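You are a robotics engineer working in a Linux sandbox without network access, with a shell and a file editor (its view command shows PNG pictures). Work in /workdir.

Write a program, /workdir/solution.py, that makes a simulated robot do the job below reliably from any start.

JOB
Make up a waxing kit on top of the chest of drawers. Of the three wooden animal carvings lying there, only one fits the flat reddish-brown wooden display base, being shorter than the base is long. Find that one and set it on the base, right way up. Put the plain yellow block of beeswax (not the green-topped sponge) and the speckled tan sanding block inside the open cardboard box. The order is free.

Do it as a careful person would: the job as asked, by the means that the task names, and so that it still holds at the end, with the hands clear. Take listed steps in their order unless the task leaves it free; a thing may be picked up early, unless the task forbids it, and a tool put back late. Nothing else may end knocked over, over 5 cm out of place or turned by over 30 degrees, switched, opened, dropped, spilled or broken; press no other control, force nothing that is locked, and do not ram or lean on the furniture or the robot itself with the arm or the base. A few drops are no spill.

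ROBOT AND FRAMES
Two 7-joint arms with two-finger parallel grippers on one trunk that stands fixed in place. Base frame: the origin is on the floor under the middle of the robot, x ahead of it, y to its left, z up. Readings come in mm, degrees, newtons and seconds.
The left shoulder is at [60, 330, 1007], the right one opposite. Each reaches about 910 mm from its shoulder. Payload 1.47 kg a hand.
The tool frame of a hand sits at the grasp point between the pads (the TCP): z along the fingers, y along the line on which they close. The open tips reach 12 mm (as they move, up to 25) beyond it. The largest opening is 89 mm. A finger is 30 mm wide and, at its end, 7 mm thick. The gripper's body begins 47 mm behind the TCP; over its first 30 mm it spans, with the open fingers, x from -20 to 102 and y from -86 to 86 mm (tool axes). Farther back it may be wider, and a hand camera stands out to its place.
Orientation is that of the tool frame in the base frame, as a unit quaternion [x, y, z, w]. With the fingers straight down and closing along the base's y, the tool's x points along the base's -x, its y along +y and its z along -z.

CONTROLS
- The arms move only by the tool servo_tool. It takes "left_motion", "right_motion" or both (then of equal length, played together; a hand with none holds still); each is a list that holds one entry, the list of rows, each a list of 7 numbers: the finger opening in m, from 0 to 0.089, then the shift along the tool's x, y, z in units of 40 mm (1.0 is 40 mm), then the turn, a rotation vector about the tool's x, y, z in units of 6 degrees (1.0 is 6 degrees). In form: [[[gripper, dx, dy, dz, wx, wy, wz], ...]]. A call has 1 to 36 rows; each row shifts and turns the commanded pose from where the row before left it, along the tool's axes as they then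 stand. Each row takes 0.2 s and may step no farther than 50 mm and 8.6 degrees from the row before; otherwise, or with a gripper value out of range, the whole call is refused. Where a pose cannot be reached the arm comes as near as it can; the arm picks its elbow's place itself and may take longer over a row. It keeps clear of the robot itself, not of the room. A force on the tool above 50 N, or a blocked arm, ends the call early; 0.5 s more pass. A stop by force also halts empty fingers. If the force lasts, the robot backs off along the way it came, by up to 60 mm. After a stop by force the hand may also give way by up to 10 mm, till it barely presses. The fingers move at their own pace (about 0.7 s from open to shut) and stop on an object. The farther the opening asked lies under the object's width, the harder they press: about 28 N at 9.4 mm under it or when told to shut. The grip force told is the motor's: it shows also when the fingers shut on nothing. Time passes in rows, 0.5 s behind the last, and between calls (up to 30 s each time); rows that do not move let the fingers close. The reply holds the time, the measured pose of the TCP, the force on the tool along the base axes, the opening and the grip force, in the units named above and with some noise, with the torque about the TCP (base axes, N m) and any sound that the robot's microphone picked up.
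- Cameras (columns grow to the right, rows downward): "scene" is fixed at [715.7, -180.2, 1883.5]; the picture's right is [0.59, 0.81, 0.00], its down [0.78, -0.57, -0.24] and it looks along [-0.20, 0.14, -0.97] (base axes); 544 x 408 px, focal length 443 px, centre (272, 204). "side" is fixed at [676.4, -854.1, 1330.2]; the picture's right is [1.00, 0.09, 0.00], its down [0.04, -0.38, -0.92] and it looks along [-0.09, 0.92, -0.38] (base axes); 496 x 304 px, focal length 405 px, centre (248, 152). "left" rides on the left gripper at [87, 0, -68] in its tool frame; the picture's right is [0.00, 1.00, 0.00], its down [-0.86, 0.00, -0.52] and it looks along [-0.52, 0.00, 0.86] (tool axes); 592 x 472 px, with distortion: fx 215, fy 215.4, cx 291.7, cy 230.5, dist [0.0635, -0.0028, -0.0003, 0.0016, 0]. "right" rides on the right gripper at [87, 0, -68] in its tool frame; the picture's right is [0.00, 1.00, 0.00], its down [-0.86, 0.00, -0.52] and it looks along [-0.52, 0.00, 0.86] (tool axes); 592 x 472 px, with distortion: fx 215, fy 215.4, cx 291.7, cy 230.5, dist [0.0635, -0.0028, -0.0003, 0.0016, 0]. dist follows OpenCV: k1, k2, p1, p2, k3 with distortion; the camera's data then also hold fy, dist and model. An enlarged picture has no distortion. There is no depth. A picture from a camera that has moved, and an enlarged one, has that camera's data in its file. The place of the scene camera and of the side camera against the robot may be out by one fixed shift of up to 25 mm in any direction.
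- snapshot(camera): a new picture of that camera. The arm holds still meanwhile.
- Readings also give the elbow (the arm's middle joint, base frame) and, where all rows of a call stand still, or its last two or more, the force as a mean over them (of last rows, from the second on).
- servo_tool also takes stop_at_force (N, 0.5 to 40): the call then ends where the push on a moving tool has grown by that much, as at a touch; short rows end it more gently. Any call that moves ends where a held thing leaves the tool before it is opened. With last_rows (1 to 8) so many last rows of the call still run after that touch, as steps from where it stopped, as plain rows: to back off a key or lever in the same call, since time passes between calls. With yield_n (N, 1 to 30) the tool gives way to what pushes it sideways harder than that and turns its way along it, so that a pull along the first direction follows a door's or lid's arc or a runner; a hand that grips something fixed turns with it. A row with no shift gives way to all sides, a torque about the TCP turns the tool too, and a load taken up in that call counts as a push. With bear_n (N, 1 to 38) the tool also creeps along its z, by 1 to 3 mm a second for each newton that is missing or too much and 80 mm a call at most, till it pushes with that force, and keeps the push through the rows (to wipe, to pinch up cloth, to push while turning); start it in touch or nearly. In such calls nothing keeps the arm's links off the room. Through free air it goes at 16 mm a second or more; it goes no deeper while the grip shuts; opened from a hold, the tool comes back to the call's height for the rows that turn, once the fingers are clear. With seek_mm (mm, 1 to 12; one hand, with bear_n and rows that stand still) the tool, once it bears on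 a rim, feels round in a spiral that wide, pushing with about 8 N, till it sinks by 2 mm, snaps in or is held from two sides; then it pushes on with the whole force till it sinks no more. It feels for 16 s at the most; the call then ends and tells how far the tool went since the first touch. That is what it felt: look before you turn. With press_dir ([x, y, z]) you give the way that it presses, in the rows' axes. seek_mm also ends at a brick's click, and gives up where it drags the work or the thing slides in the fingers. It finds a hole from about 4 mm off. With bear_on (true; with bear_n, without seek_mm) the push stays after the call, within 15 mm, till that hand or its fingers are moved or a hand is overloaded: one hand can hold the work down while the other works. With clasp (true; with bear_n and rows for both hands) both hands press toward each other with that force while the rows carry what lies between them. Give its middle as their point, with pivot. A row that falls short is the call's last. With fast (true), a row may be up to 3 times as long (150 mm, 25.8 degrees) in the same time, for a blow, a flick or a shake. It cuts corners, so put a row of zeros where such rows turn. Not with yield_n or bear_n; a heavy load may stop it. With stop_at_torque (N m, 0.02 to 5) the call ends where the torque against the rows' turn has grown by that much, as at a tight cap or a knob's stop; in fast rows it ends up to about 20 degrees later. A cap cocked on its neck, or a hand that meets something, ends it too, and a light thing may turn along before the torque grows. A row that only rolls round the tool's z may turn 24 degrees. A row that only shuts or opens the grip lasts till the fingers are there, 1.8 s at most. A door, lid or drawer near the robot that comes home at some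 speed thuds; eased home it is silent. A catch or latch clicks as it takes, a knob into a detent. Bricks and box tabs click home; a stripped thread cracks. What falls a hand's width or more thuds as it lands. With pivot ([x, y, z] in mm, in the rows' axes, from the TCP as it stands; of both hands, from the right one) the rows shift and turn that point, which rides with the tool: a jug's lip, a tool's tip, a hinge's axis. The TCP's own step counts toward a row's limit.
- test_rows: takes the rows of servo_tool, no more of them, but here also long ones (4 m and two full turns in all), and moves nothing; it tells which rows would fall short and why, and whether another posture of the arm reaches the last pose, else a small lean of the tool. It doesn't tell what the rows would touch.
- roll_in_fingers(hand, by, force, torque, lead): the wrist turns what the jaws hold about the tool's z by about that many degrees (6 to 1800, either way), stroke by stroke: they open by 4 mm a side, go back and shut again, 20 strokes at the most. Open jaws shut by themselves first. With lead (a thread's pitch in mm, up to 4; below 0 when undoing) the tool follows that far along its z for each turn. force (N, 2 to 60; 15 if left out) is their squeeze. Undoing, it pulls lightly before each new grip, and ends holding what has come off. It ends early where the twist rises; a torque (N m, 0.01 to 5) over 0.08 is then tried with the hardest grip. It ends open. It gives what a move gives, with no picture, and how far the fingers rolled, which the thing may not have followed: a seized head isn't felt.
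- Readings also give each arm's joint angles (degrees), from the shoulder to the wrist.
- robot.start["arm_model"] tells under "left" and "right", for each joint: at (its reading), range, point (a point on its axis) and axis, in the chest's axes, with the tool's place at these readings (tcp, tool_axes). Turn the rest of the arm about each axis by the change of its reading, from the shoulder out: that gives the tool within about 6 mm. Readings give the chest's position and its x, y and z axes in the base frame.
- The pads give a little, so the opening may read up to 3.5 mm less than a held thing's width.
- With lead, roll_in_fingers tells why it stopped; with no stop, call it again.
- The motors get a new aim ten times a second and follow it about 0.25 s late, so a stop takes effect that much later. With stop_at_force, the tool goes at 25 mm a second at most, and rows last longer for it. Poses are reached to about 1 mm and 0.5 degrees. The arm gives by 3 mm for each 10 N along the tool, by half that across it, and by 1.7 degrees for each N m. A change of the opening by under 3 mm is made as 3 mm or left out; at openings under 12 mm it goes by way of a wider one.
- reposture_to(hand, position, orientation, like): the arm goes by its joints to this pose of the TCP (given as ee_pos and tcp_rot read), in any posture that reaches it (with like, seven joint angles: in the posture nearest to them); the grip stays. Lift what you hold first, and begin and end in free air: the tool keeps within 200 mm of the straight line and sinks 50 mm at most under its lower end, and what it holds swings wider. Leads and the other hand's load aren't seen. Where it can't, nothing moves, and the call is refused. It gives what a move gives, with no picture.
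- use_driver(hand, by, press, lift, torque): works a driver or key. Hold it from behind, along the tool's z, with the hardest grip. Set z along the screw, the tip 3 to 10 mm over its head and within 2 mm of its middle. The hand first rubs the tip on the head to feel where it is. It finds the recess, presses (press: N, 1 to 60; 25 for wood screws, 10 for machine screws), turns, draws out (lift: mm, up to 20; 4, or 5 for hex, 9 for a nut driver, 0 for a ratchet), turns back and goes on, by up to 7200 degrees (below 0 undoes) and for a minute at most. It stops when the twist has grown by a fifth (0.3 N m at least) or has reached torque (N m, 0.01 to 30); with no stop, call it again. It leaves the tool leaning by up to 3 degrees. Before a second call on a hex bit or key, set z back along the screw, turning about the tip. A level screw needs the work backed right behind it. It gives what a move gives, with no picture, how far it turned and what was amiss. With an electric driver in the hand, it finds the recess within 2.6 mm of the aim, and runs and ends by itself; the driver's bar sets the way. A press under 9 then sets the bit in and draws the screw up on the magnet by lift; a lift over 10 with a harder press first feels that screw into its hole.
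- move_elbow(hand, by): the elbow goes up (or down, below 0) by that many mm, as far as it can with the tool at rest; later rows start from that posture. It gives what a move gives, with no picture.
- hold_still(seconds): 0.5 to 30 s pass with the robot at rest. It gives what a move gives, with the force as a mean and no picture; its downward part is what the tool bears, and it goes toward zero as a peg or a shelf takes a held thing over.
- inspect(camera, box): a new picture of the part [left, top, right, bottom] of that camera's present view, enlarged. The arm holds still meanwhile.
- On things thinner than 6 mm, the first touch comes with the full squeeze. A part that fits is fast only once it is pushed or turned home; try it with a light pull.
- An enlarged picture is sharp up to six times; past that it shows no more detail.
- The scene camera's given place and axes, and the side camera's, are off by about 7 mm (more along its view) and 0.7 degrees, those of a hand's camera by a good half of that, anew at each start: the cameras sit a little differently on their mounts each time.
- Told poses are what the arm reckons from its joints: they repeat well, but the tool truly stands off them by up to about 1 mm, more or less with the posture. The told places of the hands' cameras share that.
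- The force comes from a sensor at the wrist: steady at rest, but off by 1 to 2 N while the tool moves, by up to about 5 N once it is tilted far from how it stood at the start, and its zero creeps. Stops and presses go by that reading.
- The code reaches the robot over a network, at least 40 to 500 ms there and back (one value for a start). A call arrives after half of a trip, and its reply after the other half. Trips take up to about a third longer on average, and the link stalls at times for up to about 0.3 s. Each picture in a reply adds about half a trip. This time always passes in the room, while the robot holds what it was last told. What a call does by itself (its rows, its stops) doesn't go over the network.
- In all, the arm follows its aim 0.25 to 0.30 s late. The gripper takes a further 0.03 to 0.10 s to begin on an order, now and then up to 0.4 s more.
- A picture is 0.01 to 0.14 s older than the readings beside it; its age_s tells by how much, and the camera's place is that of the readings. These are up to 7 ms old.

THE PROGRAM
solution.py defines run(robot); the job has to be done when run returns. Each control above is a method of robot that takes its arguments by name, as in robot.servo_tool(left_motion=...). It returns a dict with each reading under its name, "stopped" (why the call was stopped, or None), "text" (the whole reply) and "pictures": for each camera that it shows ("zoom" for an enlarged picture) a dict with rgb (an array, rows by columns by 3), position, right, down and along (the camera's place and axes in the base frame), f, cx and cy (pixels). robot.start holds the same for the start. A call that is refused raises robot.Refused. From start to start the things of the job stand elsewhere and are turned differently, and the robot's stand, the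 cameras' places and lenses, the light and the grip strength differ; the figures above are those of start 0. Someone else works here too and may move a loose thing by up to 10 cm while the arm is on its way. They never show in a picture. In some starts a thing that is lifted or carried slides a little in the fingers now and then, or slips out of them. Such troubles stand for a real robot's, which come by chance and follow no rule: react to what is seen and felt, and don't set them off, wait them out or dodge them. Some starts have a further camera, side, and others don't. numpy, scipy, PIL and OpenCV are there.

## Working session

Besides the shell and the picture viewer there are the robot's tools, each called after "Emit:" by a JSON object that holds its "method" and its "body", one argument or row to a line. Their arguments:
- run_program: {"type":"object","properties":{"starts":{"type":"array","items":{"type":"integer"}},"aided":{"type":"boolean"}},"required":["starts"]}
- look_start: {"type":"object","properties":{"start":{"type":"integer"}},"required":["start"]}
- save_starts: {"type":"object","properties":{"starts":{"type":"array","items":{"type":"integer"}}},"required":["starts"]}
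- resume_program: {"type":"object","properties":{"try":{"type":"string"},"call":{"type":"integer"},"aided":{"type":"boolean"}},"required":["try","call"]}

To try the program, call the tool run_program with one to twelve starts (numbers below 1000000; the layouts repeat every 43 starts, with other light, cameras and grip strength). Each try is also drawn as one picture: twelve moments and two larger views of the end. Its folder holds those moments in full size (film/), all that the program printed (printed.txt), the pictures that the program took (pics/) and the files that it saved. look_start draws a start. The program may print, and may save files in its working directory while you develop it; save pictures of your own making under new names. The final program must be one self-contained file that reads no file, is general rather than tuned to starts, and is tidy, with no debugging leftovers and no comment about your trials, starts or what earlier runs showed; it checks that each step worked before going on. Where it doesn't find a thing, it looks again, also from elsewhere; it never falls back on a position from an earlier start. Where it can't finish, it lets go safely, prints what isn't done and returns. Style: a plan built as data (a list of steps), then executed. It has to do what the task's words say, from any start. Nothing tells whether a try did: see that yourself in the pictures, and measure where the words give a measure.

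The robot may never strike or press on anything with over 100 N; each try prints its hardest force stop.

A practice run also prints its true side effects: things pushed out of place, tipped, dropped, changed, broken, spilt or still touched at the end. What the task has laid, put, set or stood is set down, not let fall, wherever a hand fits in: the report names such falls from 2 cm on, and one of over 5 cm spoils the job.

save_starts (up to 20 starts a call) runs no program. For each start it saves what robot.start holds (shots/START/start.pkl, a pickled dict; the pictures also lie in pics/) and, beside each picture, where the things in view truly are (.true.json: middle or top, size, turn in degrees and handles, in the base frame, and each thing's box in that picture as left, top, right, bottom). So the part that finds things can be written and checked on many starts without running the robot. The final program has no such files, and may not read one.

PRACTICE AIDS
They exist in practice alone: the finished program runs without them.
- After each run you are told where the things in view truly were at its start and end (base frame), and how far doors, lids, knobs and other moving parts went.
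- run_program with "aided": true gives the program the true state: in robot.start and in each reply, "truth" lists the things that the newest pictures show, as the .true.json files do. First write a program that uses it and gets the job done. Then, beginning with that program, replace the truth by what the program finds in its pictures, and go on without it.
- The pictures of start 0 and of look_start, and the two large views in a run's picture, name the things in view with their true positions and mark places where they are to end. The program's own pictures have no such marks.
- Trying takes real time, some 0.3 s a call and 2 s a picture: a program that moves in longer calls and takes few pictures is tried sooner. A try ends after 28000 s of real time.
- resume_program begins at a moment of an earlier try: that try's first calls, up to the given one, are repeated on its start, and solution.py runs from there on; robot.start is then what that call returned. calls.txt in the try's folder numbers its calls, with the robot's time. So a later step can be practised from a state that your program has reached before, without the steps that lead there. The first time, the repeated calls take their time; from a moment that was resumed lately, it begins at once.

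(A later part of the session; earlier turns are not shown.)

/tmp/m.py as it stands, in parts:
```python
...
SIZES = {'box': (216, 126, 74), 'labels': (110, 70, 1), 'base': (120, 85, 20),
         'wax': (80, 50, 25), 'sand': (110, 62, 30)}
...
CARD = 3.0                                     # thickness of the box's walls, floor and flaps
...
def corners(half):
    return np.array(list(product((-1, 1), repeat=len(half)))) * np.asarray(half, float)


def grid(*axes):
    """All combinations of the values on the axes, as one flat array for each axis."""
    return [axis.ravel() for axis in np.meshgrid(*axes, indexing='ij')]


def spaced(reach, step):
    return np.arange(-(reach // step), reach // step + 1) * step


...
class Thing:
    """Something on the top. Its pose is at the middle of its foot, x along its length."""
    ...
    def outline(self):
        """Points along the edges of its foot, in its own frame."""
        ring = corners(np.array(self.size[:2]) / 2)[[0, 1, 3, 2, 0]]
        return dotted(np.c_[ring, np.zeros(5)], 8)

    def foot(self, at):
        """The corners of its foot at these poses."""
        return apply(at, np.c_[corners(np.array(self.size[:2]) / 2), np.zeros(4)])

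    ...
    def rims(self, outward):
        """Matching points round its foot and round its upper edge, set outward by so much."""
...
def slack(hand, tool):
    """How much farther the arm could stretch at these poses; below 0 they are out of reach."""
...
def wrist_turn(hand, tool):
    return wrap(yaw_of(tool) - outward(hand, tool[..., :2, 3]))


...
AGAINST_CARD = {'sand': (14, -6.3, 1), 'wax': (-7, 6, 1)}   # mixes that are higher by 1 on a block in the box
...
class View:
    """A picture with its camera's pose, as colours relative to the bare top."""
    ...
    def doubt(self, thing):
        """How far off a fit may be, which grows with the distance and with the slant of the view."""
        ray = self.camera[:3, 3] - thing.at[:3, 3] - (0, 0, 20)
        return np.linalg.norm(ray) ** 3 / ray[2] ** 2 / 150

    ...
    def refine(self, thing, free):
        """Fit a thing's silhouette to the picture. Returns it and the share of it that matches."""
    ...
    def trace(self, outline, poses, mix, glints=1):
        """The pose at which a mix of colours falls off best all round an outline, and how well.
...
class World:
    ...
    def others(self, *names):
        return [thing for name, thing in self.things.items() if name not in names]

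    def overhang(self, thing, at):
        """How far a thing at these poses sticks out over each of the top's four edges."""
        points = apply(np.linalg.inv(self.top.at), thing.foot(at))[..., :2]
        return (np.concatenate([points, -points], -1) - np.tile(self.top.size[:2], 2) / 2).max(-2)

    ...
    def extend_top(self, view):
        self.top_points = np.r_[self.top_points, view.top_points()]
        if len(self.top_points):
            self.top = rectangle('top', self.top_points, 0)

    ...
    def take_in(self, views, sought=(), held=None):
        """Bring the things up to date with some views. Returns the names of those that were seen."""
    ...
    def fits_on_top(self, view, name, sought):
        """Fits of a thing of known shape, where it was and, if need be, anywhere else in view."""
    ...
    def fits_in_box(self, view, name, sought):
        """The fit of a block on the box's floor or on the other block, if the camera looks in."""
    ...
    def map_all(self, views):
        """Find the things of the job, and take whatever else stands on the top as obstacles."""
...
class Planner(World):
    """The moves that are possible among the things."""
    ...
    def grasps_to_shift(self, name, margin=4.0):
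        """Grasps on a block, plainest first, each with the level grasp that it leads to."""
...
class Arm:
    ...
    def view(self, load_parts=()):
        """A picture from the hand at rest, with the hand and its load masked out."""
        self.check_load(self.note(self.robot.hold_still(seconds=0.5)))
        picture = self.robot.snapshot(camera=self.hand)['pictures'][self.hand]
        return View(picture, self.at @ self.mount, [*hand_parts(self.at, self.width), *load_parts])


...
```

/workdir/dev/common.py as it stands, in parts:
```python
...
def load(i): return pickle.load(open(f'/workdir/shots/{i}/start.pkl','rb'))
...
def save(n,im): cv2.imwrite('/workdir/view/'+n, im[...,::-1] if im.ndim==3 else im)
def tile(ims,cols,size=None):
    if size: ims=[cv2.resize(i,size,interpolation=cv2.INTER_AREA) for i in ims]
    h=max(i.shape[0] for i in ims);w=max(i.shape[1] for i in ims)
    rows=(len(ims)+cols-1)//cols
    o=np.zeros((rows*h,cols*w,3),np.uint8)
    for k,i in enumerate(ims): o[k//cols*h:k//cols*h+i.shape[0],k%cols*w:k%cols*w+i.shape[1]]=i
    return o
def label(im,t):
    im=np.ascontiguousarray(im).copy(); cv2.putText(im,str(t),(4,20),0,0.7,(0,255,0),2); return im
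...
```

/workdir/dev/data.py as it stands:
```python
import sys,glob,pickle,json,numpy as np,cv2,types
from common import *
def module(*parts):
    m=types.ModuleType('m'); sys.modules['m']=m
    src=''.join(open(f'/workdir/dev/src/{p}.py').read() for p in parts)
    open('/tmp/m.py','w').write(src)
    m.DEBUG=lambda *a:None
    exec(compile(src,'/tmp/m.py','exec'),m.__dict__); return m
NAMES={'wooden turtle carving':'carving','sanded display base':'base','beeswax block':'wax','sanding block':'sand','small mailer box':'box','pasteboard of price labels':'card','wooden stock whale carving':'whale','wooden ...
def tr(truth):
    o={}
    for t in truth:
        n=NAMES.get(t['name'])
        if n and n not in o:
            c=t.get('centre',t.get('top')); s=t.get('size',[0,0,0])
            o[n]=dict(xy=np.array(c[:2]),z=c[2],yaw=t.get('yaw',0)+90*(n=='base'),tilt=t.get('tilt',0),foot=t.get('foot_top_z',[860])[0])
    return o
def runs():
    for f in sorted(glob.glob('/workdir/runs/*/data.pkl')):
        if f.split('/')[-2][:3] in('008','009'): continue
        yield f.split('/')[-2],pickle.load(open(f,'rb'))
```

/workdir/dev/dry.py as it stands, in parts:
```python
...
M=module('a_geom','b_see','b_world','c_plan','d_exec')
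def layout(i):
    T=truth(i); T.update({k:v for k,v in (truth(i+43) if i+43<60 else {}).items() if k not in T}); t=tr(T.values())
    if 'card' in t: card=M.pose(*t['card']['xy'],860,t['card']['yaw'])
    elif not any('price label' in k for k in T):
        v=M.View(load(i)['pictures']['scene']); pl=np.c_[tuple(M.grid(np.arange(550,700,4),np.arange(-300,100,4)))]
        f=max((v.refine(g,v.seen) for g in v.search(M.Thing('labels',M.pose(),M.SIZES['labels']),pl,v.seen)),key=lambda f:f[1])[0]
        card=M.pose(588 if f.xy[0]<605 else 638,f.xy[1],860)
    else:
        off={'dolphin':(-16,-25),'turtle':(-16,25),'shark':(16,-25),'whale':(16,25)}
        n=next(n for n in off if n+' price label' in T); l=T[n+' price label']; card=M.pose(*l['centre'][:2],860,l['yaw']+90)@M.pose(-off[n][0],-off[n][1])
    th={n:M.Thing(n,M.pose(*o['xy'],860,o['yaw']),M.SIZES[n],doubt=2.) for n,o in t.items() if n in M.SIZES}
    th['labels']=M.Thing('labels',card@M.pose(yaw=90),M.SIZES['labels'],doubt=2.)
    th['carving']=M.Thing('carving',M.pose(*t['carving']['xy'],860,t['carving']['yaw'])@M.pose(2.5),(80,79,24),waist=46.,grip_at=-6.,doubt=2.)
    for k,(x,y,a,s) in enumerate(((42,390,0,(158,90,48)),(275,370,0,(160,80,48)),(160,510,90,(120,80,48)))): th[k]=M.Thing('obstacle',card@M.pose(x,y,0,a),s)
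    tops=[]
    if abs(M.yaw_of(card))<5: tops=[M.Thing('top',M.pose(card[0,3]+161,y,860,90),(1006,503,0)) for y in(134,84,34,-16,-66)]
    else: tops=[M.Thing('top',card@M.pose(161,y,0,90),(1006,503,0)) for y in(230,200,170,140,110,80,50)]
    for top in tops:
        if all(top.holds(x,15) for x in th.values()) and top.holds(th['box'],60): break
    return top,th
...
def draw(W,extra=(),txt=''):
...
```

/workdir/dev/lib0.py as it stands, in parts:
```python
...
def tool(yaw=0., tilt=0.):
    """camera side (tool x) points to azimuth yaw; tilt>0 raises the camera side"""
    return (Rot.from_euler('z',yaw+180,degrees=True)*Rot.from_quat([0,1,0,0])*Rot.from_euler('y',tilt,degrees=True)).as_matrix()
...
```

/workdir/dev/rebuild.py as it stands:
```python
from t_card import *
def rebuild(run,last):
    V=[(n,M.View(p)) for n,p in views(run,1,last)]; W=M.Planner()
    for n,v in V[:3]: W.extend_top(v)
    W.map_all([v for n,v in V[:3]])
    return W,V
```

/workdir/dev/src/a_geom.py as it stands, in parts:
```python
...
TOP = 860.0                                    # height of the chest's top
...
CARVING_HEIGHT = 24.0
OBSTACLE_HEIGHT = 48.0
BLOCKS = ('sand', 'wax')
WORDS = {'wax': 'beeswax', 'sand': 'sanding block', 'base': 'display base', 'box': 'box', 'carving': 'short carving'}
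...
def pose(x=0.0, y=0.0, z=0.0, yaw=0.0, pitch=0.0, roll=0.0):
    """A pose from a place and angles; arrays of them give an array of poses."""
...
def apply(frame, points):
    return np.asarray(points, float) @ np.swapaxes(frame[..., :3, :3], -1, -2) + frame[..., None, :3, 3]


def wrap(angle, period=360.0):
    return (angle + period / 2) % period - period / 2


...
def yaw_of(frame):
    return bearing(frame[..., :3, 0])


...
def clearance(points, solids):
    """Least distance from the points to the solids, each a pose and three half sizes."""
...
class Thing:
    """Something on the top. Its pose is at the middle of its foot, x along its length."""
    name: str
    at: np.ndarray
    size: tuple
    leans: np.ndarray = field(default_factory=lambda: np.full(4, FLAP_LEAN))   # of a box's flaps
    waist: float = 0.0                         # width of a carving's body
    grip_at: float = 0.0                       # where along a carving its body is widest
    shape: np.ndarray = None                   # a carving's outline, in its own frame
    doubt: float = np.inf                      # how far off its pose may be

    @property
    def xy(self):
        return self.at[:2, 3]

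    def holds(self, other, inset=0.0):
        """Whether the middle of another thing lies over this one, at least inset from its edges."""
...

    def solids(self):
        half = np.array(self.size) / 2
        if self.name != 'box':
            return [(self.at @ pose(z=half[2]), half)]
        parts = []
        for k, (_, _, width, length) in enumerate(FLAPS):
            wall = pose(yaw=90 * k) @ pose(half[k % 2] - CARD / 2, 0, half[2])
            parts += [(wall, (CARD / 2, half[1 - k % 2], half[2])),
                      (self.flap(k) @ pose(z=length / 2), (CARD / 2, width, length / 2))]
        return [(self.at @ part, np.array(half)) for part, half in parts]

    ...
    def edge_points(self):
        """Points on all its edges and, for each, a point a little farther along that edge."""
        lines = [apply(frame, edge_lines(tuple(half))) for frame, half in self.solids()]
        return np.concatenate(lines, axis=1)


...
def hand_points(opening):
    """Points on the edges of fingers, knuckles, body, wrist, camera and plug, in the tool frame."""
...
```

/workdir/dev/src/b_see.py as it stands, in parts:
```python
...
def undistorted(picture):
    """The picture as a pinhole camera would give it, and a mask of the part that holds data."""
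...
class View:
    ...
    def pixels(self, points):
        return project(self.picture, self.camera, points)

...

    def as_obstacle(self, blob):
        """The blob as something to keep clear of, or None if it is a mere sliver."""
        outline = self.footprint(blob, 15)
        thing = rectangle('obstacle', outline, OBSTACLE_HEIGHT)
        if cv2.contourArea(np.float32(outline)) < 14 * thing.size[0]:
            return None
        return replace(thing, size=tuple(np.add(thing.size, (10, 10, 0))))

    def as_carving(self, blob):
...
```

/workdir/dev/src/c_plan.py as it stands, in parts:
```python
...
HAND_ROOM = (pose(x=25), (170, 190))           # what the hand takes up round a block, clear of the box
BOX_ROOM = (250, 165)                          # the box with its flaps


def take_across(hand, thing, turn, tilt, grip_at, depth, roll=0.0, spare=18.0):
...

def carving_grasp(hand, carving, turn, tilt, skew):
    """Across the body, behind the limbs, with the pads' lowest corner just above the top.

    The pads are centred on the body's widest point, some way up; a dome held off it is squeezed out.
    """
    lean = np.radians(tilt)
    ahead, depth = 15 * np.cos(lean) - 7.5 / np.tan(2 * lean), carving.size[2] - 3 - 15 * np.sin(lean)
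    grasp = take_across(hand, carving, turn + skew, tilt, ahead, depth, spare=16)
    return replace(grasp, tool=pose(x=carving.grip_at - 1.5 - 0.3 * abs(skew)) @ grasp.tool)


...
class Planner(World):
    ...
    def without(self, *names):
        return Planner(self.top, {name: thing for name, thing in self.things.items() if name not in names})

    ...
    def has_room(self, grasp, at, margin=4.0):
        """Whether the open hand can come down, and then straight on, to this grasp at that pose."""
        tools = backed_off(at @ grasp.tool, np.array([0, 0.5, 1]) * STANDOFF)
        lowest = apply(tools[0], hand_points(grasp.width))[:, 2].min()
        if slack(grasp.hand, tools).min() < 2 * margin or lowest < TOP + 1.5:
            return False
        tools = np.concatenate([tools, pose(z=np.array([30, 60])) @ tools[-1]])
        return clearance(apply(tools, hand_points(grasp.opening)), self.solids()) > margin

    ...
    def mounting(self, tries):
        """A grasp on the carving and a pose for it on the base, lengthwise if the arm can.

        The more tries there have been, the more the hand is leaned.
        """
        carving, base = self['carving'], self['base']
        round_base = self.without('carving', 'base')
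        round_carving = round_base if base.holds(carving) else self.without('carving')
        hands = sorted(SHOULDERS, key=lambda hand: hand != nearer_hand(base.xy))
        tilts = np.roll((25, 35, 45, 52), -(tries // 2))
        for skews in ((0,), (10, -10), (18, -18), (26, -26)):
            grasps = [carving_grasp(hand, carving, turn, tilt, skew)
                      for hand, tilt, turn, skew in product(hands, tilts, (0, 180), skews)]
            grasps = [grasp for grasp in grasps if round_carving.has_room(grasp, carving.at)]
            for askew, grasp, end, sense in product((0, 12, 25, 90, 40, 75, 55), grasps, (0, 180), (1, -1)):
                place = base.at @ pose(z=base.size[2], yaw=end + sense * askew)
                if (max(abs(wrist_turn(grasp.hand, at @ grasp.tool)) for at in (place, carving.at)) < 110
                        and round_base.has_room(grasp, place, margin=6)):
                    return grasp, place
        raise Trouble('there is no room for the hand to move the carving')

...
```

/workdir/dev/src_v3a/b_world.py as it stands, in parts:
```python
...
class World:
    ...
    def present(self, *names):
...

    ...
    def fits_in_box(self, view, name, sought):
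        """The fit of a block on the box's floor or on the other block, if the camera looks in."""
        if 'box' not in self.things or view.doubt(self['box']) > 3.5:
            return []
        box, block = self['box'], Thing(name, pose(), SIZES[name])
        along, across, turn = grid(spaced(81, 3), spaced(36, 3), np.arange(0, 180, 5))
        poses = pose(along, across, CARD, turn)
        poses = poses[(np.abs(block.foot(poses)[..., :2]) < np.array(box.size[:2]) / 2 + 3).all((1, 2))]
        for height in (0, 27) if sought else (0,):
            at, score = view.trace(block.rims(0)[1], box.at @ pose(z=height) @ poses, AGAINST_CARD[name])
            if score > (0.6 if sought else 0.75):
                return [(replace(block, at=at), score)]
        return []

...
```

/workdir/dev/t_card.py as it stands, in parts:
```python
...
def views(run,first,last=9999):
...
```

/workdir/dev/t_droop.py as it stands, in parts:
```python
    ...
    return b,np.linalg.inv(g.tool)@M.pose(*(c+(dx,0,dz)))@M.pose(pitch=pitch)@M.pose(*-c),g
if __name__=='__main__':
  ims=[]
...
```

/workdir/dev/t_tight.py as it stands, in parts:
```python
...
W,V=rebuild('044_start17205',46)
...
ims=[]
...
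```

View /tmp/w.png

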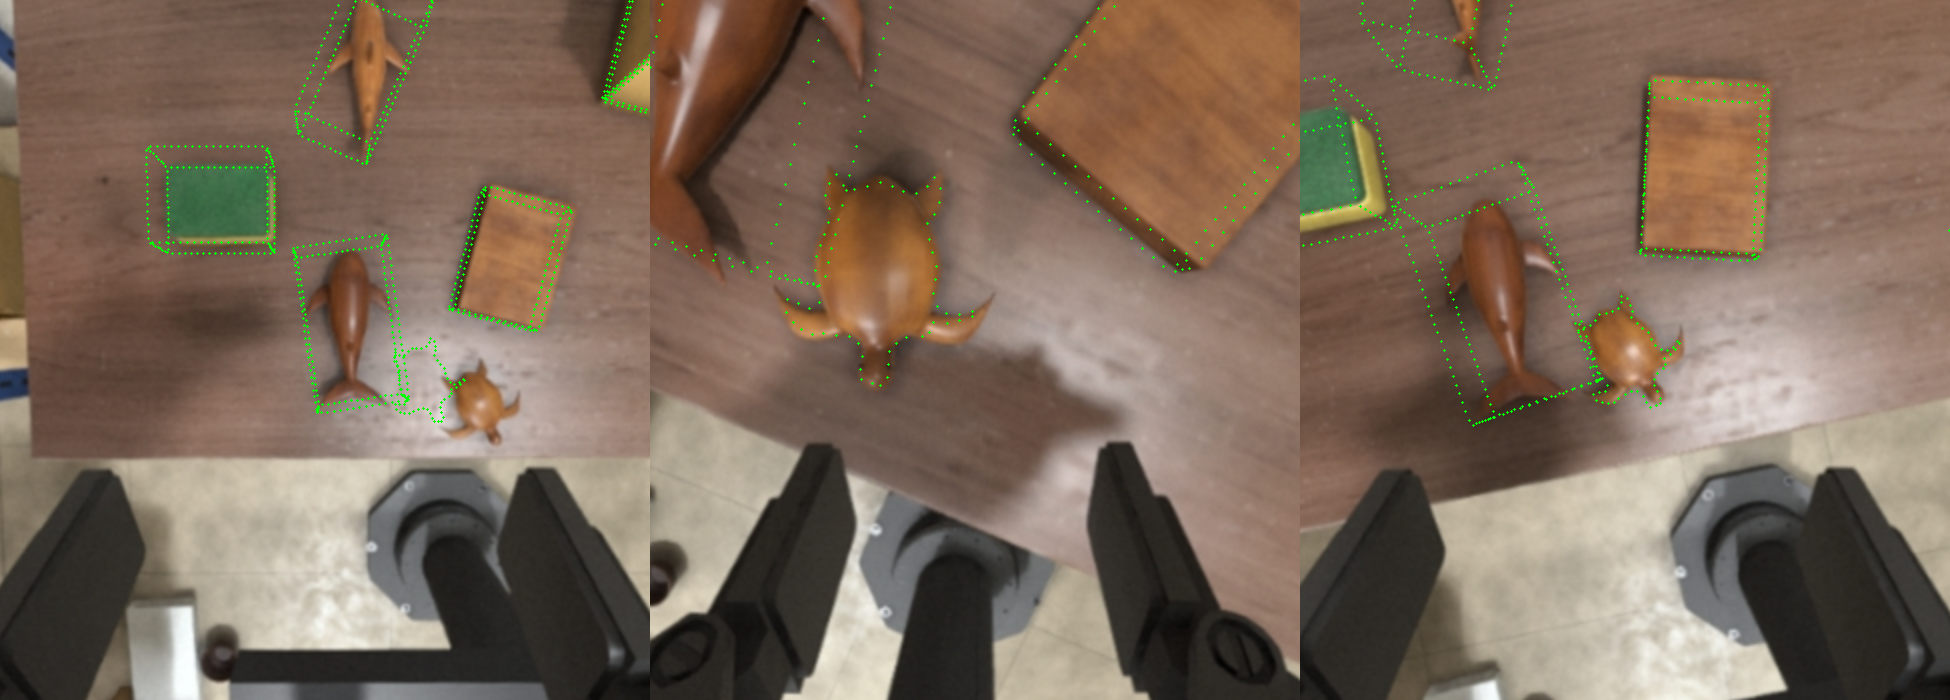

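```bash
cd /workdir/dev; cp -r src src_v8; python - <<'E'
def sub(f,a,b):
    s=open(f).read(); assert s.count(a)==1,(f,a); open(f,'w').write(s.replace(a,b))
sub('src/a_geom.py',"# a carving's outline, in its own frame","# a carving's or an obstacle's outline, in its own frame")
sub('src/a_geom.py','''    def solids(self):
        half = np.array(self.size) / 2
        if self.name != 'box':
''','''    def solids(self):
        """The cuboids that it fills: slices of an obstacle's outline, or a box's walls and flaps."""
        half = np.array(self.size) / 2
        if self.name == 'obstacle':
            slices = np.array_split(self.shape[np.argsort(self.shape[:, 0]), :2], 8)
            spans = [(points.min(0) - OBSTACLE_MARGIN, points.max(0) + OBSTACLE_MARGIN) for points in slices]
            return [(self.at @ pose(*(low + high) / 2, half[2]), np.r_[(high - low) / 2, half[2]])
                    for low, high in spans]
        if self.name != 'box':
''')
sub('src/a_geom.py','OBSTACLE_HEIGHT = 48.0\n','OBSTACLE_HEIGHT, OBSTACLE_MARGIN = 48.0, 5.0\n')
sub('src/b_see.py','''        return replace(thing, size=tuple(np.add(thing.size, (10, 10, 0))))
''','''        shape = apply(np.linalg.inv(thing.at), np.c_[outline, np.full(len(outline), TOP)])
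        return replace(thing, size=tuple(thing.size + np.multiply((2, 2, 0), OBSTACLE_MARGIN)), shape=shape)
''')
sub('src/c_plan.py','def carving_grasp(hand, carving, turn, tilt, skew):','def carving_grasp(hand, carving, turn, tilt, skew, spare):')
sub('src/c_plan.py','ahead, depth, spare=16)','ahead, depth, spare=spare)')
sub('src/c_plan.py','''        for skews in ((0,), (10, -10), (18, -18), (26, -26)):
            grasps = [carving_grasp(hand, carving, turn, tilt, skew)
''','''        for (spare, margin), skews in product(((16, 4), (9, 0)), ((0,), (10, -10), (18, -18), (26, -26))):
            grasps = [carving_grasp(hand, carving, turn, tilt, skew, spare)
''')
sub('src/c_plan.py','round_carving.has_room(grasp, carving.at)]','round_carving.has_room(grasp, carving.at, margin)]')
sub('src/c_plan.py','round_base.has_room(grasp, place, margin=6)','round_base.has_room(grasp, place, margin + 2)')
E
cat >> t_tight.py <<'E'
import time; t0=time.time()
g,place=W.mounting(0); print(time.time()-t0,g.hand,g.opening,np.round(M.yaw_of(g.tool)),np.round(np.degrees(np.arccos(-g.tool[2,2]))),M.wrap(M.yaw_of(place)-M.yaw_of(W['base'].at)))
H=M.apply(W['carving'].at@g.tool,M.hand_points(g.opening)); print(M.clearance(H,W.without('carving').solids())); H=H[H[:,2]<860+48]
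ims=[]
for n,v in (V[1],V[5],V[7]):
    im=M.undistorted(v.picture)[0].astype(np.uint8); im=cv2.resize(im,None,fx=2,fy=2)
    for t in W.others():
        P=M.apply(t.at,t.shape) if t.name=='carving' else t.edge_points()[0]
        if t.name=='obstacle': P=P[P[:,2]<861]+(0,0,15)
        for u in v.pixels(P[(P-v.camera[:3,3])@v.camera[:3,2]>5]): cv2.circle(im,(int(2*u[0]+1),int(2*u[1]+1)),1,(0,255,0),-1)
    for u in v.pixels(H): cv2.circle(im,(int(2*u[0]+1),int(2*u[1]+1)),1,(0,80,255),-1)
    ims.append(im[100:800,250:900])
cv2.imwrite('/tmp/w.png',np.hstack(ims)[...,::-1])
E
python t_tight.py | tail -2
```

```text
0.6422045230865479 left 57.331790924072266 180.0 45.0 0.0
0.5623785462396
```

View /tmp/w.png

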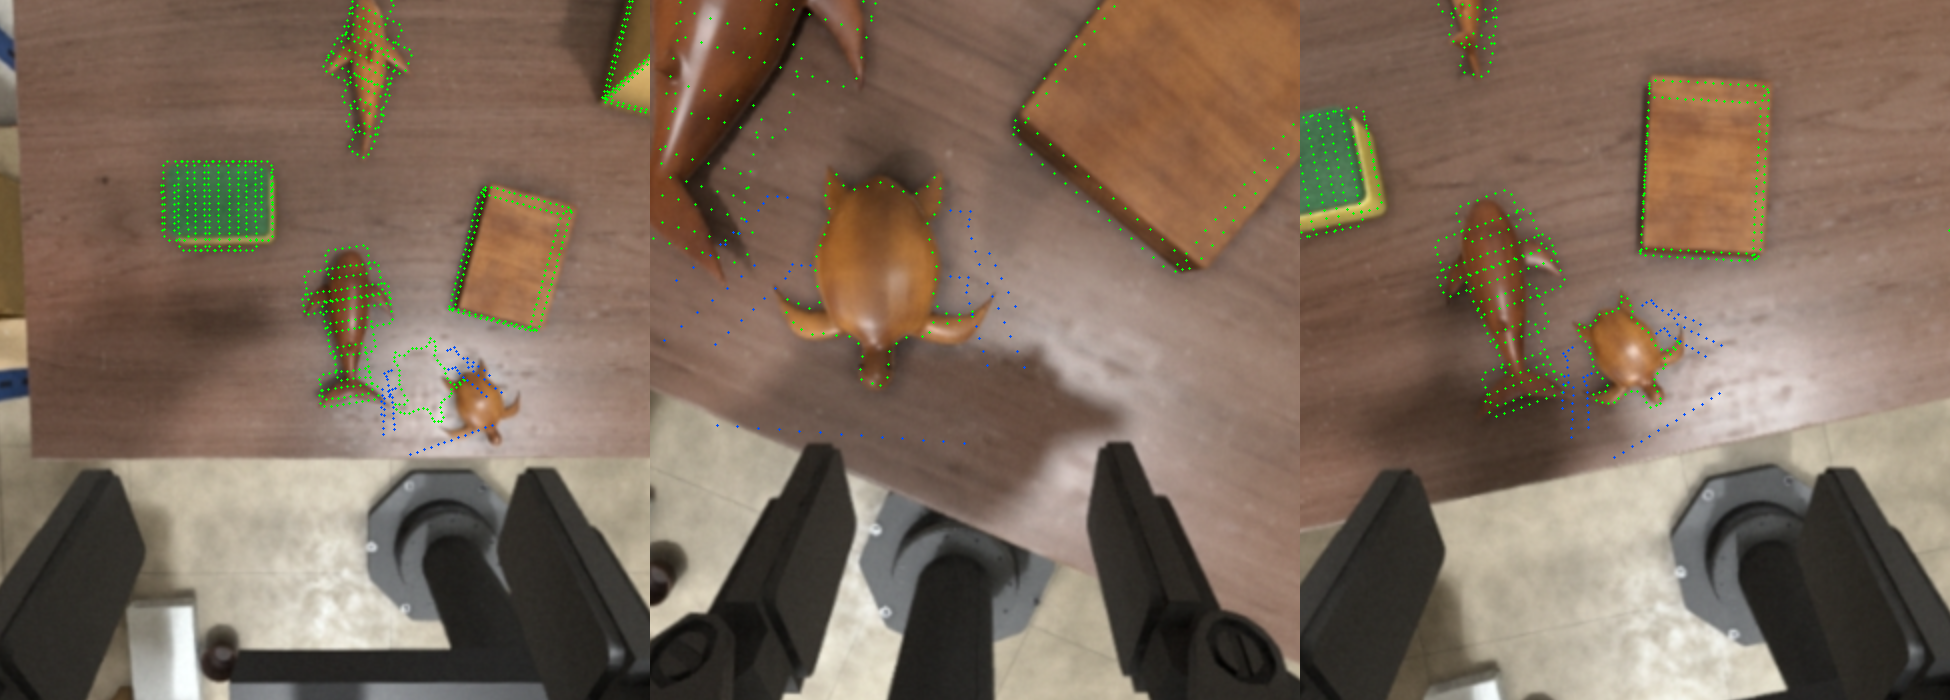

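```bash
cd /workdir/dev; nproc; cat > t_tight2.py <<'E'
from rebuild import *
import multiprocessing as mp
runs=[r.split('/')[-1] for r in sorted(glob.glob('/workdir/runs/04[234]_*'))]
def one(run):
    try:
        V=[(n,M.View(p)) for n,p in views(run,1,28)]; W=M.Planner()
        for n,v in V[:3]: W.extend_top(v)
        W.map_all([v for n,v in V[:3]])
        for n,v in V[3:5]: W.take_in([v],('carving','base'))
        t=W['carving']; W['base']
    except Exception as e: return run,repr(e)
    rng=np.random.default_rng(1); out=[]; stuck=[]
    coarse=M.Planner(W.top,{k:(M.replace(x,name='o') if x.name=='obstacle' else x) for k,x in W.things.items()})
    while len(out)<25:
        a=rng.uniform(0,6.3); r=rng.uniform(30,100); at=M.pose(*(t.xy+r*np.array([np.cos(a),np.sin(a)])),860,M.yaw_of(t.at)+rng.uniform(-25,25))
        P=M.apply(at,t.shape)
        if W.overhang(t,at).max()>10 or M.clearance(P,W.without('carving').solids())<3: continue
        res=[]
        for w in (coarse,W):
            w.things['carving']=M.replace(t,at=at)
            try: g,_=w.mounting(0); res.append(0 if g.opening-g.width>12 else 1)
            except M.Trouble: res.append(2)
        if res[1]==2: stuck.append(at)
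        out.append(res)
    pickle.dump((W.top.__dict__,{k:x.__dict__ for k,x in W.things.items()},stuck),open(f'/tmp/tight_{run}.pkl','wb'))
    return run,np.array(out)
if __name__=='__main__':
    tot=[]
    with mp.Pool(4) as p:
        for run,o in p.imap(one,runs):
            if isinstance(o,str): print(run,o); continue
            tot.append(o)
            if o.any(): print(run,np.bincount(o[:,0],minlength=3),np.bincount(o[:,1],minlength=3),flush=True)
    o=np.concatenate(tot); print('coarse',np.bincount(o[:,0]),'sliced',np.bincount(o[:,1]))
E
OMP_NUM_THREADS=1 OPENBLAS_NUM_THREADS=1 timeout 570 python t_tight2.py
```

```text
2
042_start14387 [23  1  1] [24  1  0]
042_start15283 [22  0  3] [23  0  2]
043_start15865 [22  1  2] [23  1  1]
043_start16393 [20  2  3] [20  2  3]
043_start17053 [23  1  1] [24  0  1]
044_start17205 [20  0  5] [24  1  0]
coarse [880   5  15] sliced [888   5   7]
```

```bash
cd /workdir/dev; cat > t_tight3.py <<'E'
from rebuild import *
ims=[]
for f in sorted(glob.glob('/tmp/tight_*.pkl')):
    top,th,stuck=pickle.load(open(f,'rb')); W=M.Planner(M.Thing(**top),{k:M.Thing(**v) for k,v in th.items()})
    for at in stuck:
        W.things['carving']=M.replace(W['carving'],at=at); im=np.full((400,400,3),255,np.uint8); c=at[:2,3]
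        px=lambda P:np.int32(np.c_[200-(P[:,1]-c[1])*1.3,200-(P[:,0]-c[0])*1.3])
        for t in W.others():
            if t.name=='carving': cv2.polylines(im,[px(M.apply(t.at,t.shape))],1,(200,0,0),2); continue
            for fr,h in t.solids(): cv2.polylines(im,[cv2.convexHull(px(M.apply(fr,M.corners(h))))],1,(0,0,0) if t.name!='base' else (0,140,0))
        why=[k for k in W.things if k not in('carving','labels') and any(W.without('carving',k).has_room(M.carving_grasp('left',W['carving'],tu,ti,sk,9),at,0) for tu in(0,180) for ti in(25,45) for sk in(0,18,-18))]
        ims.append(label(im,f[-9:-4]+str(why)))
save('g.png',tile(ims,4))
E
python t_tight3.py; grep -n "def save" -A2 data.py common.py | head
```

```text
common.py:8:def save(n,im): cv2.imwrite('/workdir/view/'+n, im[...,::-1] if im.ndim==3 else im)
common.py-9-def tile(ims,cols,size=None):
common.py-10-    if size: ims=[cv2.resize(i,size,interpolation=cv2.INTER_AREA) for i in ims]
```

View /workdir/view/g.png

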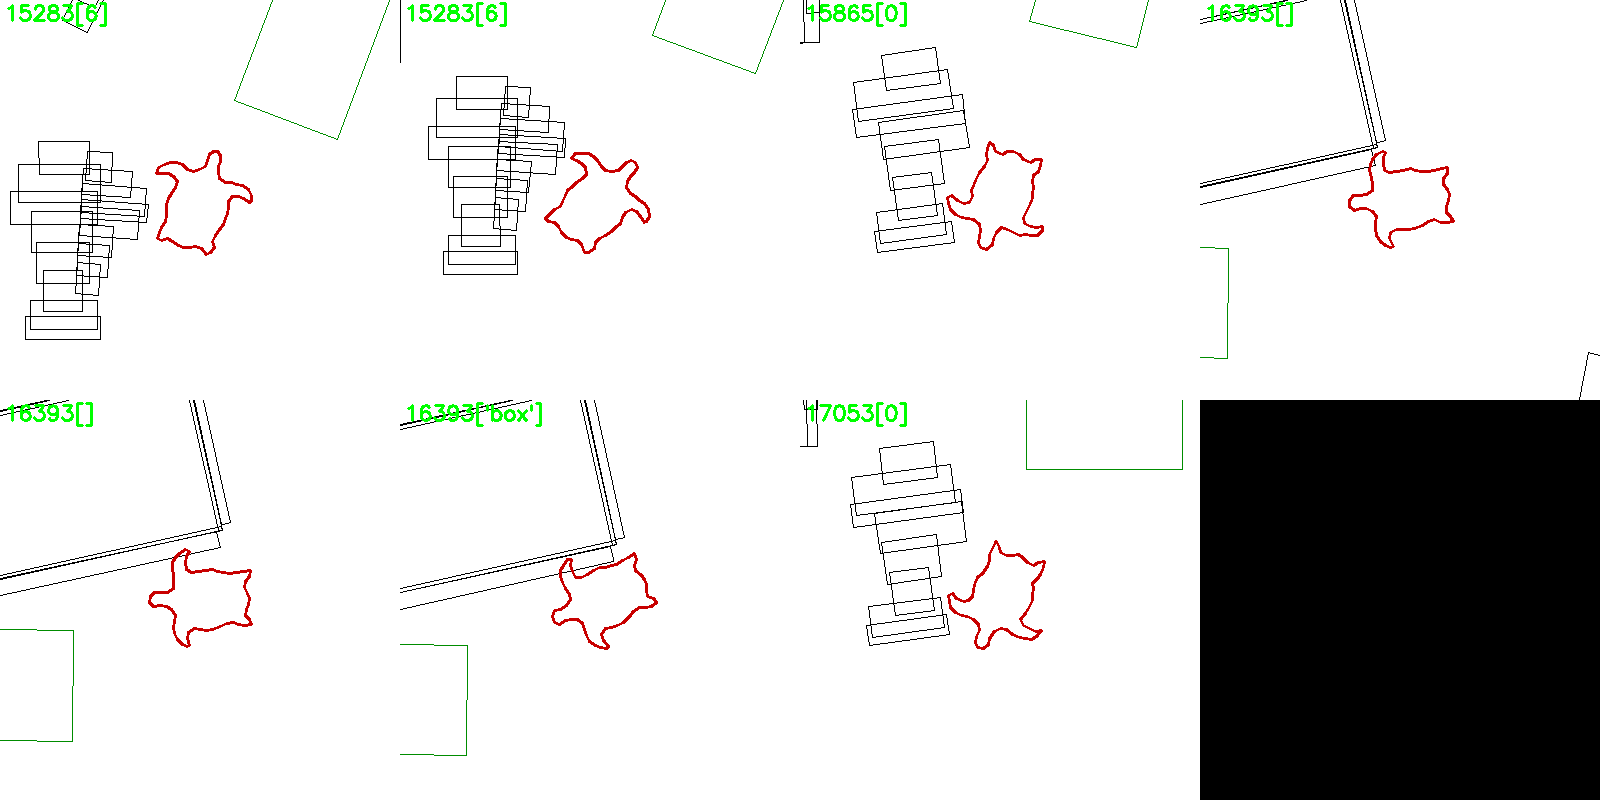

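```bash
cd /workdir/dev; cat > t_tight4.py <<'E'
from rebuild import *
for f in sorted(glob.glob('/tmp/tight_*.pkl')):
    top,th,stuck=pickle.load(open(f,'rb')); W=M.Planner(M.Thing(**top),{k:M.Thing(**v) for k,v in th.items()})
    for at in stuck:
        W.things['carving']=M.replace(W['carving'],at=at); A=W.without('carving'); best=-99
        for h,tu,ti,sk in M.product(M.SHOULDERS,(0,180),(25,35,45,52),(0,10,-10,18,-18,26,-26)):
            g=M.carving_grasp(h,W['carving'],tu,ti,sk,9)
            if M.slack(h,at@g.tool)>5 and abs(M.wrist_turn(h,at@g.tool))<110:
                for m in range(0,-12,-1):
                    if m>best and A.has_room(g,at,m): best=m
        print(f[-9:-4],best)
E
python t_tight4.py
cat > t_edge.py <<'E'
from rebuild import *
run='044_start17469'; ims=[]
for n,p in views(run,187,198)+views(run,236,246):
    v=M.View(p); 
    W=M.Planner(None,{'box':M.Thing('box',M.pose(777,-57,860,66),M.SIZES['box'],doubt=2.)})
    b,s=v.refine(W['box'],v.seen); W.things['box']=b; r=[]
    for size in ((110,62,30),(110,30,62)):
        old=M.SIZES['sand']; M.SIZES['sand']=size; tr=M.View.trace; sc=[]
        def t(self,*a,**k):
            x=tr(self,*a,**k); sc.append((round(x[1],2),np.round(x[0][:3,3]).tolist(),round(M.yaw_of(x[0])))); return x
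        M.View.trace=t; W.fits_in_box(v,'sand',True); M.View.trace=tr; M.SIZES['sand']=old; r.append(sc)
    print(n,round(s,2),round(v.doubt(b),1),r)
    u=v.pixels(np.array([764,-93,900.])).astype(int); ims.append(cv2.resize(M.undistorted(p)[0].astype(np.uint8)[max(0,u[1]-110):u[1]+110,max(0,u[0]-110):u[0]+110],(440,440)))
save('g.png',tile(ims[:4],4))
E
python t_edge.py
```

```text
15283 -4
15283 -2
15865 -1
16393 -99
16393 -2
16393 -2
17053 -1
187_right 0.23 2.2 [[(np.float32(0.27), [778.0, -74.0, 863.0], 66), (np.float32(0.26), [765.0, -59.0, 890.0], 81)], [(np.float32(0.46), [748.0, -97.0, 863.0], -154), (np.float32(0.5), [745.0, -96.0, 890.0], -154)]]
190_right 0.23 2.2 [[(np.float32(0.24), [775.0, -58.0, 863.0], 91), (np.float32(0.26), [778.0, -66.0, 890.0], 76)], [(np.float32(0.47), [748.0, -95.0, 863.0], -154), (np.float32(0.43), [754.0, -91.0, 890.0], -154)]]
194_right 0.1 2.5 [[(np.float32(0.23), [760.0, -60.0, 863.0], -114), (np.float32(0.25), [738.0, -94.0, 890.0], -114)], [(np.float32(0.34), [742.0, -101.0, 863.0], -154), (np.float32(0.36), [740.0, -53.0, 890.0], 86)]]
197_right 0.19 2.9 [[(np.float32(0.22), [766.0, -69.0, 863.0], -160), (np.float32(0.25), [765.0, -72.0, 890.0], 65)], [(np.float32(0.42), [751.0, -95.0, 863.0], -155), (np.float32(0.44), [745.0, -102.0, 890.0], -150)]]
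236_right 0.04 4.2 [[], []]
239_right 0.22 7.1 [[], []]
243_right 0.22 2.2 [[(np.float32(0.31), [779.0, -70.0, 863.0], 66), (np.float32(0.31), [778.0, -56.0, 890.0], 66)], [(np.float32(0.46), [750.0, -96.0, 863.0], -159), (np.float32(0.51), [745.0, -94.0, 890.0], -154)]]
246_right 0.23 2.2 [[(np.float32(0.24), [745.0, -72.0, 863.0], 65), (np.float32(0.27), [762.0, -70.0, 890.0], 80)], [(np.float32(0.48), [749.0, -97.0, 863.0], -160), (np.float32(0.46), [748.0, -93.0, 890.0], -155)]]
```

View /workdir/view/g.png

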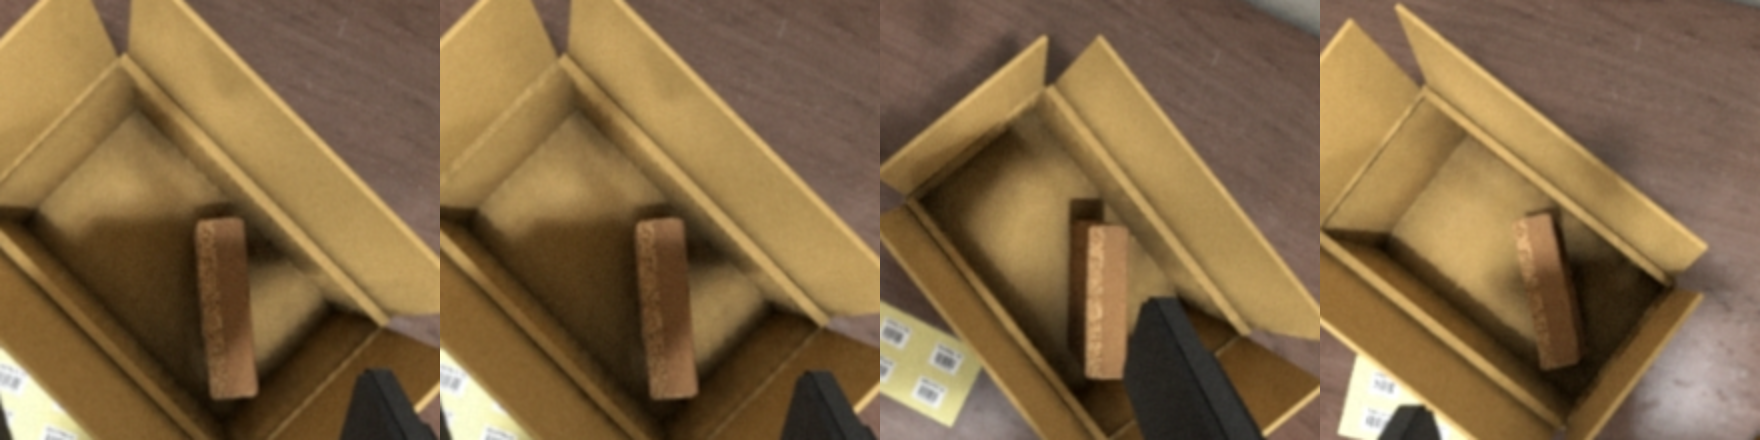

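```bash
cd /workdir/dev; python - <<'E'
s=open('t_edge.py').read()
s=s.replace("""W=M.Planner(None,{'box':M.Thing('box',M.pose(777,-57,860,66),M.SIZES['box'],doubt=2.)})
    b,s=v.refine(W['box'],v.seen); W.things['box']=b; r=[]""","""W=M.Planner(TOP); fits=W.fits_on_top(v,'box',True); r=[]
    if not fits: continue
    b,s=max(fits,key=lambda f:f[1]); W.things['box']=b""").replace("ims=[]","ims=[]; TOP=rebuild(run,20)[0].top").replace("round(x[1],2)","round(float(x[1]),2)")
open('t_edge.py','w').write(s)
E
python t_edge.py
```

```text
187_right 0.8 2.1 [[(0.47, [717.0, -118.0, 863.0], -125), (0.45, [695.0, -102.0, 890.0], 70)], [(1.0, [713.0, -113.0, 863.0], -155)]]
190_right 0.79 2.1 [[(0.42, [713.0, -100.0, 863.0], -155), (0.42, [712.0, -116.0, 890.0], -135)], [(1.0, [713.0, -113.0, 863.0], -155)]]
194_right 0.74 2.6 [[(0.57, [711.0, -111.0, 863.0], -150), (0.51, [704.0, -104.0, 890.0], -150)], [(0.86, [713.0, -115.0, 863.0], -155)]]
197_right 0.88 2.6 [[(0.47, [704.0, -104.0, 863.0], -150), (0.54, [706.0, -106.0, 890.0], -150)], [(0.86, [712.0, -115.0, 863.0], -155)]]
236_right 0.92 3.5 [[(0.41, [724.0, -97.0, 863.0], -155), (0.4, [711.0, -97.0, 890.0], -155)], [(0.76, [714.0, -112.0, 863.0], -155)]]
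239_right 0.92 6.4 [[], []]
243_right 0.77 2.1 [[(0.49, [714.0, -103.0, 863.0], -155), (0.43, [711.0, -118.0, 890.0], -135)], [(1.0, [713.0, -113.0, 863.0], -155)]]
246_right 0.8 2.1 [[(0.45, [704.0, -132.0, 863.0], 150), (0.45, [705.0, -103.0, 890.0], -150)], [(1.0, [713.0, -113.0, 863.0], -155)]]
```

```bash
cd /workdir/dev; python - <<'E'
def sub(f,a,b):
    s=open(f).read(); assert s.count(a)==1,(f,a); open(f,'w').write(s.replace(a,b))
sub('src/b_world.py','''        box, block = self['box'], Thing(name, pose(), SIZES[name])
        along, across, turn = grid(spaced(81, 3), spaced(36, 3), np.arange(0, 180, 5))
        poses = pose(along, across, CARD, turn)
        poses = poses[(np.abs(block.foot(poses)[..., :2]) < np.array(box.size[:2]) / 2 + 3).all((1, 2))]
        for height in (0, 27) if sought else (0,):
            at, score = view.trace(block.rims(0)[1], box.at @ pose(z=height) @ poses, AGAINST_CARD[name])
''','''        box, sizes = self['box'], dict.fromkeys([*(known.size for known in self.present(name)), SIZES[name]])
        along, across, turn = grid(spaced(81, 3), spaced(36, 3), np.arange(0, 180, 5))
        poses = pose(along, across, CARD, turn)
        for size, height in product(sizes, (0, 27) if sought else (0,)):
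            block = Thing(name, pose(), size)
            inside = (np.abs(block.foot(poses)[..., :2]) < np.array(box.size[:2]) / 2 + 3).all((1, 2))
            at, score = view.trace(block.rims(0)[1], box.at @ pose(z=height) @ poses[inside], AGAINST_CARD[name])
''')
sub('src/c_plan.py','product(((16, 4), (9, 0)), ((0,),','product(SQUEEZES, ((0,),')
sub('src/c_plan.py','''BOX_ROOM = (250, 165)                          # the box with its flaps
''','''BOX_ROOM = (250, 165)                          # the box with its flaps
SQUEEZES = ((16, 4), (9, 1), (9, -3))          # spare opening and margin, for ever tighter places round the carving
''')
sub('src/c_plan.py','.min() < 2 * margin or lowest','.min() < 2 * max(margin, 2) or lowest')
sub('dry.py',"th[k]=M.Thing('obstacle',card@M.pose(x,y,0,a),s)","th[k]=M.Thing('obstacle',card@M.pose(x,y,0,a),s,shape=M.Thing('o',None,(s[0]-10,s[1]-10,48)).outline())")
E
grep -n "size" src/b_world.py | grep -n "replace" ; tail -22 dry.py; OMP_NUM_THREADS=1 OPENBLAS_NUM_THREADS=1 timeout 500 python t_tight2.py
```

```text
            except M.Trouble as t: print(f'Trying to {step.words}: {t}.'); job.recover(False)
    M.carry_out=carry_out
    with contextlib.redirect_stdout(o): M.run(None)
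    L=o.getvalue().strip().split('\n'); tro={l.split(': ')[-1] for l in L[:-1] if 'not where' not in l and 'slipped' not in l}
    if 'Not' in L[-1]: pickle.dump((j.world.top.__dict__,{k:t.__dict__ for k,t in j.world.things.items()}),open(f'/tmp/fail_{i}_{seed}.pkl','wb'))
    W=j.world; turn=round(abs(float(M.wrap(M.yaw_of(W['carving'].at)-M.yaw_of(W['base'].at),180))))
    return (j.log.count('shift')>2+sum(x[0] in '!~' and 'carv' not in x for x in j.log) or sum(x[:3]=='box' for x in j.log)>4 or 'Not' in L[-1] or bool(tro) or j.slack<-4 or j.clear[0]<-4), f"{i}/{seed} {'FAIL' if 'Not' in L[-1] else 'ok'} {' '.join(j.log[:22])} t{turn} sl{j.slack:.0f} cl{j.clear[0]:.0f}{j.clear[1]} {time.time()-t0:.0f}s {tro or ''}"
if __name__=='__main__':
    jobs=[(i,s) for s in eval(sys.argv[2]) for i in eval(sys.argv[1])]; n=0
    with mp.Pool(2) as p:
        for bad,l in p.imap(one,jobs):
            n+='FAIL' in l
            if bad or len(sys.argv)<4: print(l,flush=True)
    print(n,'failed of',len(jobs))
def draw(W,extra=(),txt=''):
    im=np.full((520,700,3),255,np.uint8); f=lambda P:np.c_[350-(P[:,1]-W.top.xy[1])*.55,260-(P[:,0]-W.top.xy[0]+50)*.55].astype(np.int32)
    for h,s in M.SHOULDERS.items():
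        for r in(600,700,800): cv2.circle(im,tuple(f(s[None])[0].tolist()),int(r*.55),(220,220,220))
    for t,c in [(W.top,(0,0,0))]+[(t,{'wax':(220,180,0),'sand':(200,0,200),'box':(120,80,0),'base':(200,0,0),'carving':(0,150,0)}.get(t.name,(120,120,120))) for t in W.others()]+[(t,(0,0,255)) for t in extra]:
        cv2.polylines(im,[f(M.apply(t.at,t.outline()))],True,c,2 if c!=(0,0,255) else 1)
        if t.name=='carving': cv2.polylines(im,[f(M.apply(t.at,[(0,0,0),(50,0,0)]))],True,c,2)
    return label(im,txt)
042_start14387 [23  1  1] [24  1  0]
042_start15283 [22  0  3] [23  1  1]
043_start15865 [22  2  1] [23  2  0]
043_start16393 [20  4  1] [20  4  1]
043_start17053 [23  1  1] [24  1  0]
044_start17205 [20  2  3] [24  1  0]
coarse [880  10  10] sliced [888  10   2]
```

```bash
cd /workdir/dev; export OMP_NUM_THREADS=1 OPENBLAS_NUM_THREADS=1; time timeout 570 python dry.py "range(43)" "(0,1,101)" q | cut -c1-230
```

```text
8/1 ok ~carving carving:l shift wax:r box:l 168 ~sand wax:r box:l 166 shift sand:r box:r 152 sand:r box:l 152 t1 sl9 cl-1sand 21s {'no hand can take the sanding block and reach into the box with it.'}
35/1 FAIL carving:l shift ~sand box:r 25 ~wax wax:r box:r 25 t24 sl15 cl0wax 55s {'no hand can take the sanding block and reach into the box with it.'}
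6/101 FAIL carving:l shift ~sand shift sand:r shift ~wax shift wax:r box:r 122 sand:r !sand wax:r box:r 126 t0 sl14 cl0carving 37s {'no hand can take the sanding block and reach into the box with it.'}
8/101 ok ~carving carving:l shift ~wax shift wax:r !wax shift wax:r box:r 170 ~sand sand:r wax:r box:r 175 t0 sl17 cl-1wax 15s {'no hand can take the sanding block and reach into the box with it.'}
10/101 ok ~carving carving:l shift ~sand shift sand:r !sand shift sand:r !sand shift sand:r shift wax:r !wax shift wax:r box:l 341 sand:r wax:r box:l t12 sl15 cl-1wax 21s {'no hand can take the sanding block and reach into the box
23/101 ok ~carving carving:l box:r 63 sand:r !sand shift wax:r !wax box:r 24 shift sand:r box:r 36 sand:r wax:r !wax box:r 172 shift wax:r t11 sl15 cl-1wax 106s 
2 failed of 129
real	8m37.860s
user	16m49.686s
sys	0m6.380s
```

```bash
cd /workdir/dev; export OMP_NUM_THREADS=1 OPENBLAS_NUM_THREADS=1; python - <<'E'
from dry import *
ims=[]
for f in ('35_1','6_101'):
    top,th=pickle.load(open(f'/tmp/fail_{f}.pkl','rb')); W=M.Planner(M.Thing(**top),{k:M.Thing(**v) for k,v in th.items()}); ims.append(draw(W,txt=f))
    print(f,W['sand'].xy,M.yaw_of(W['sand'].at),any(W.without('box').grasps_to_shift('sand')))
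save('g.png',tile(ims,2))
E
```

```text
35_1 [ 891.77238716 -329.23850777] -107.48650920616558 False
6_101 [ 857.55114067 -312.17283697] 80.33932509584044 False
```

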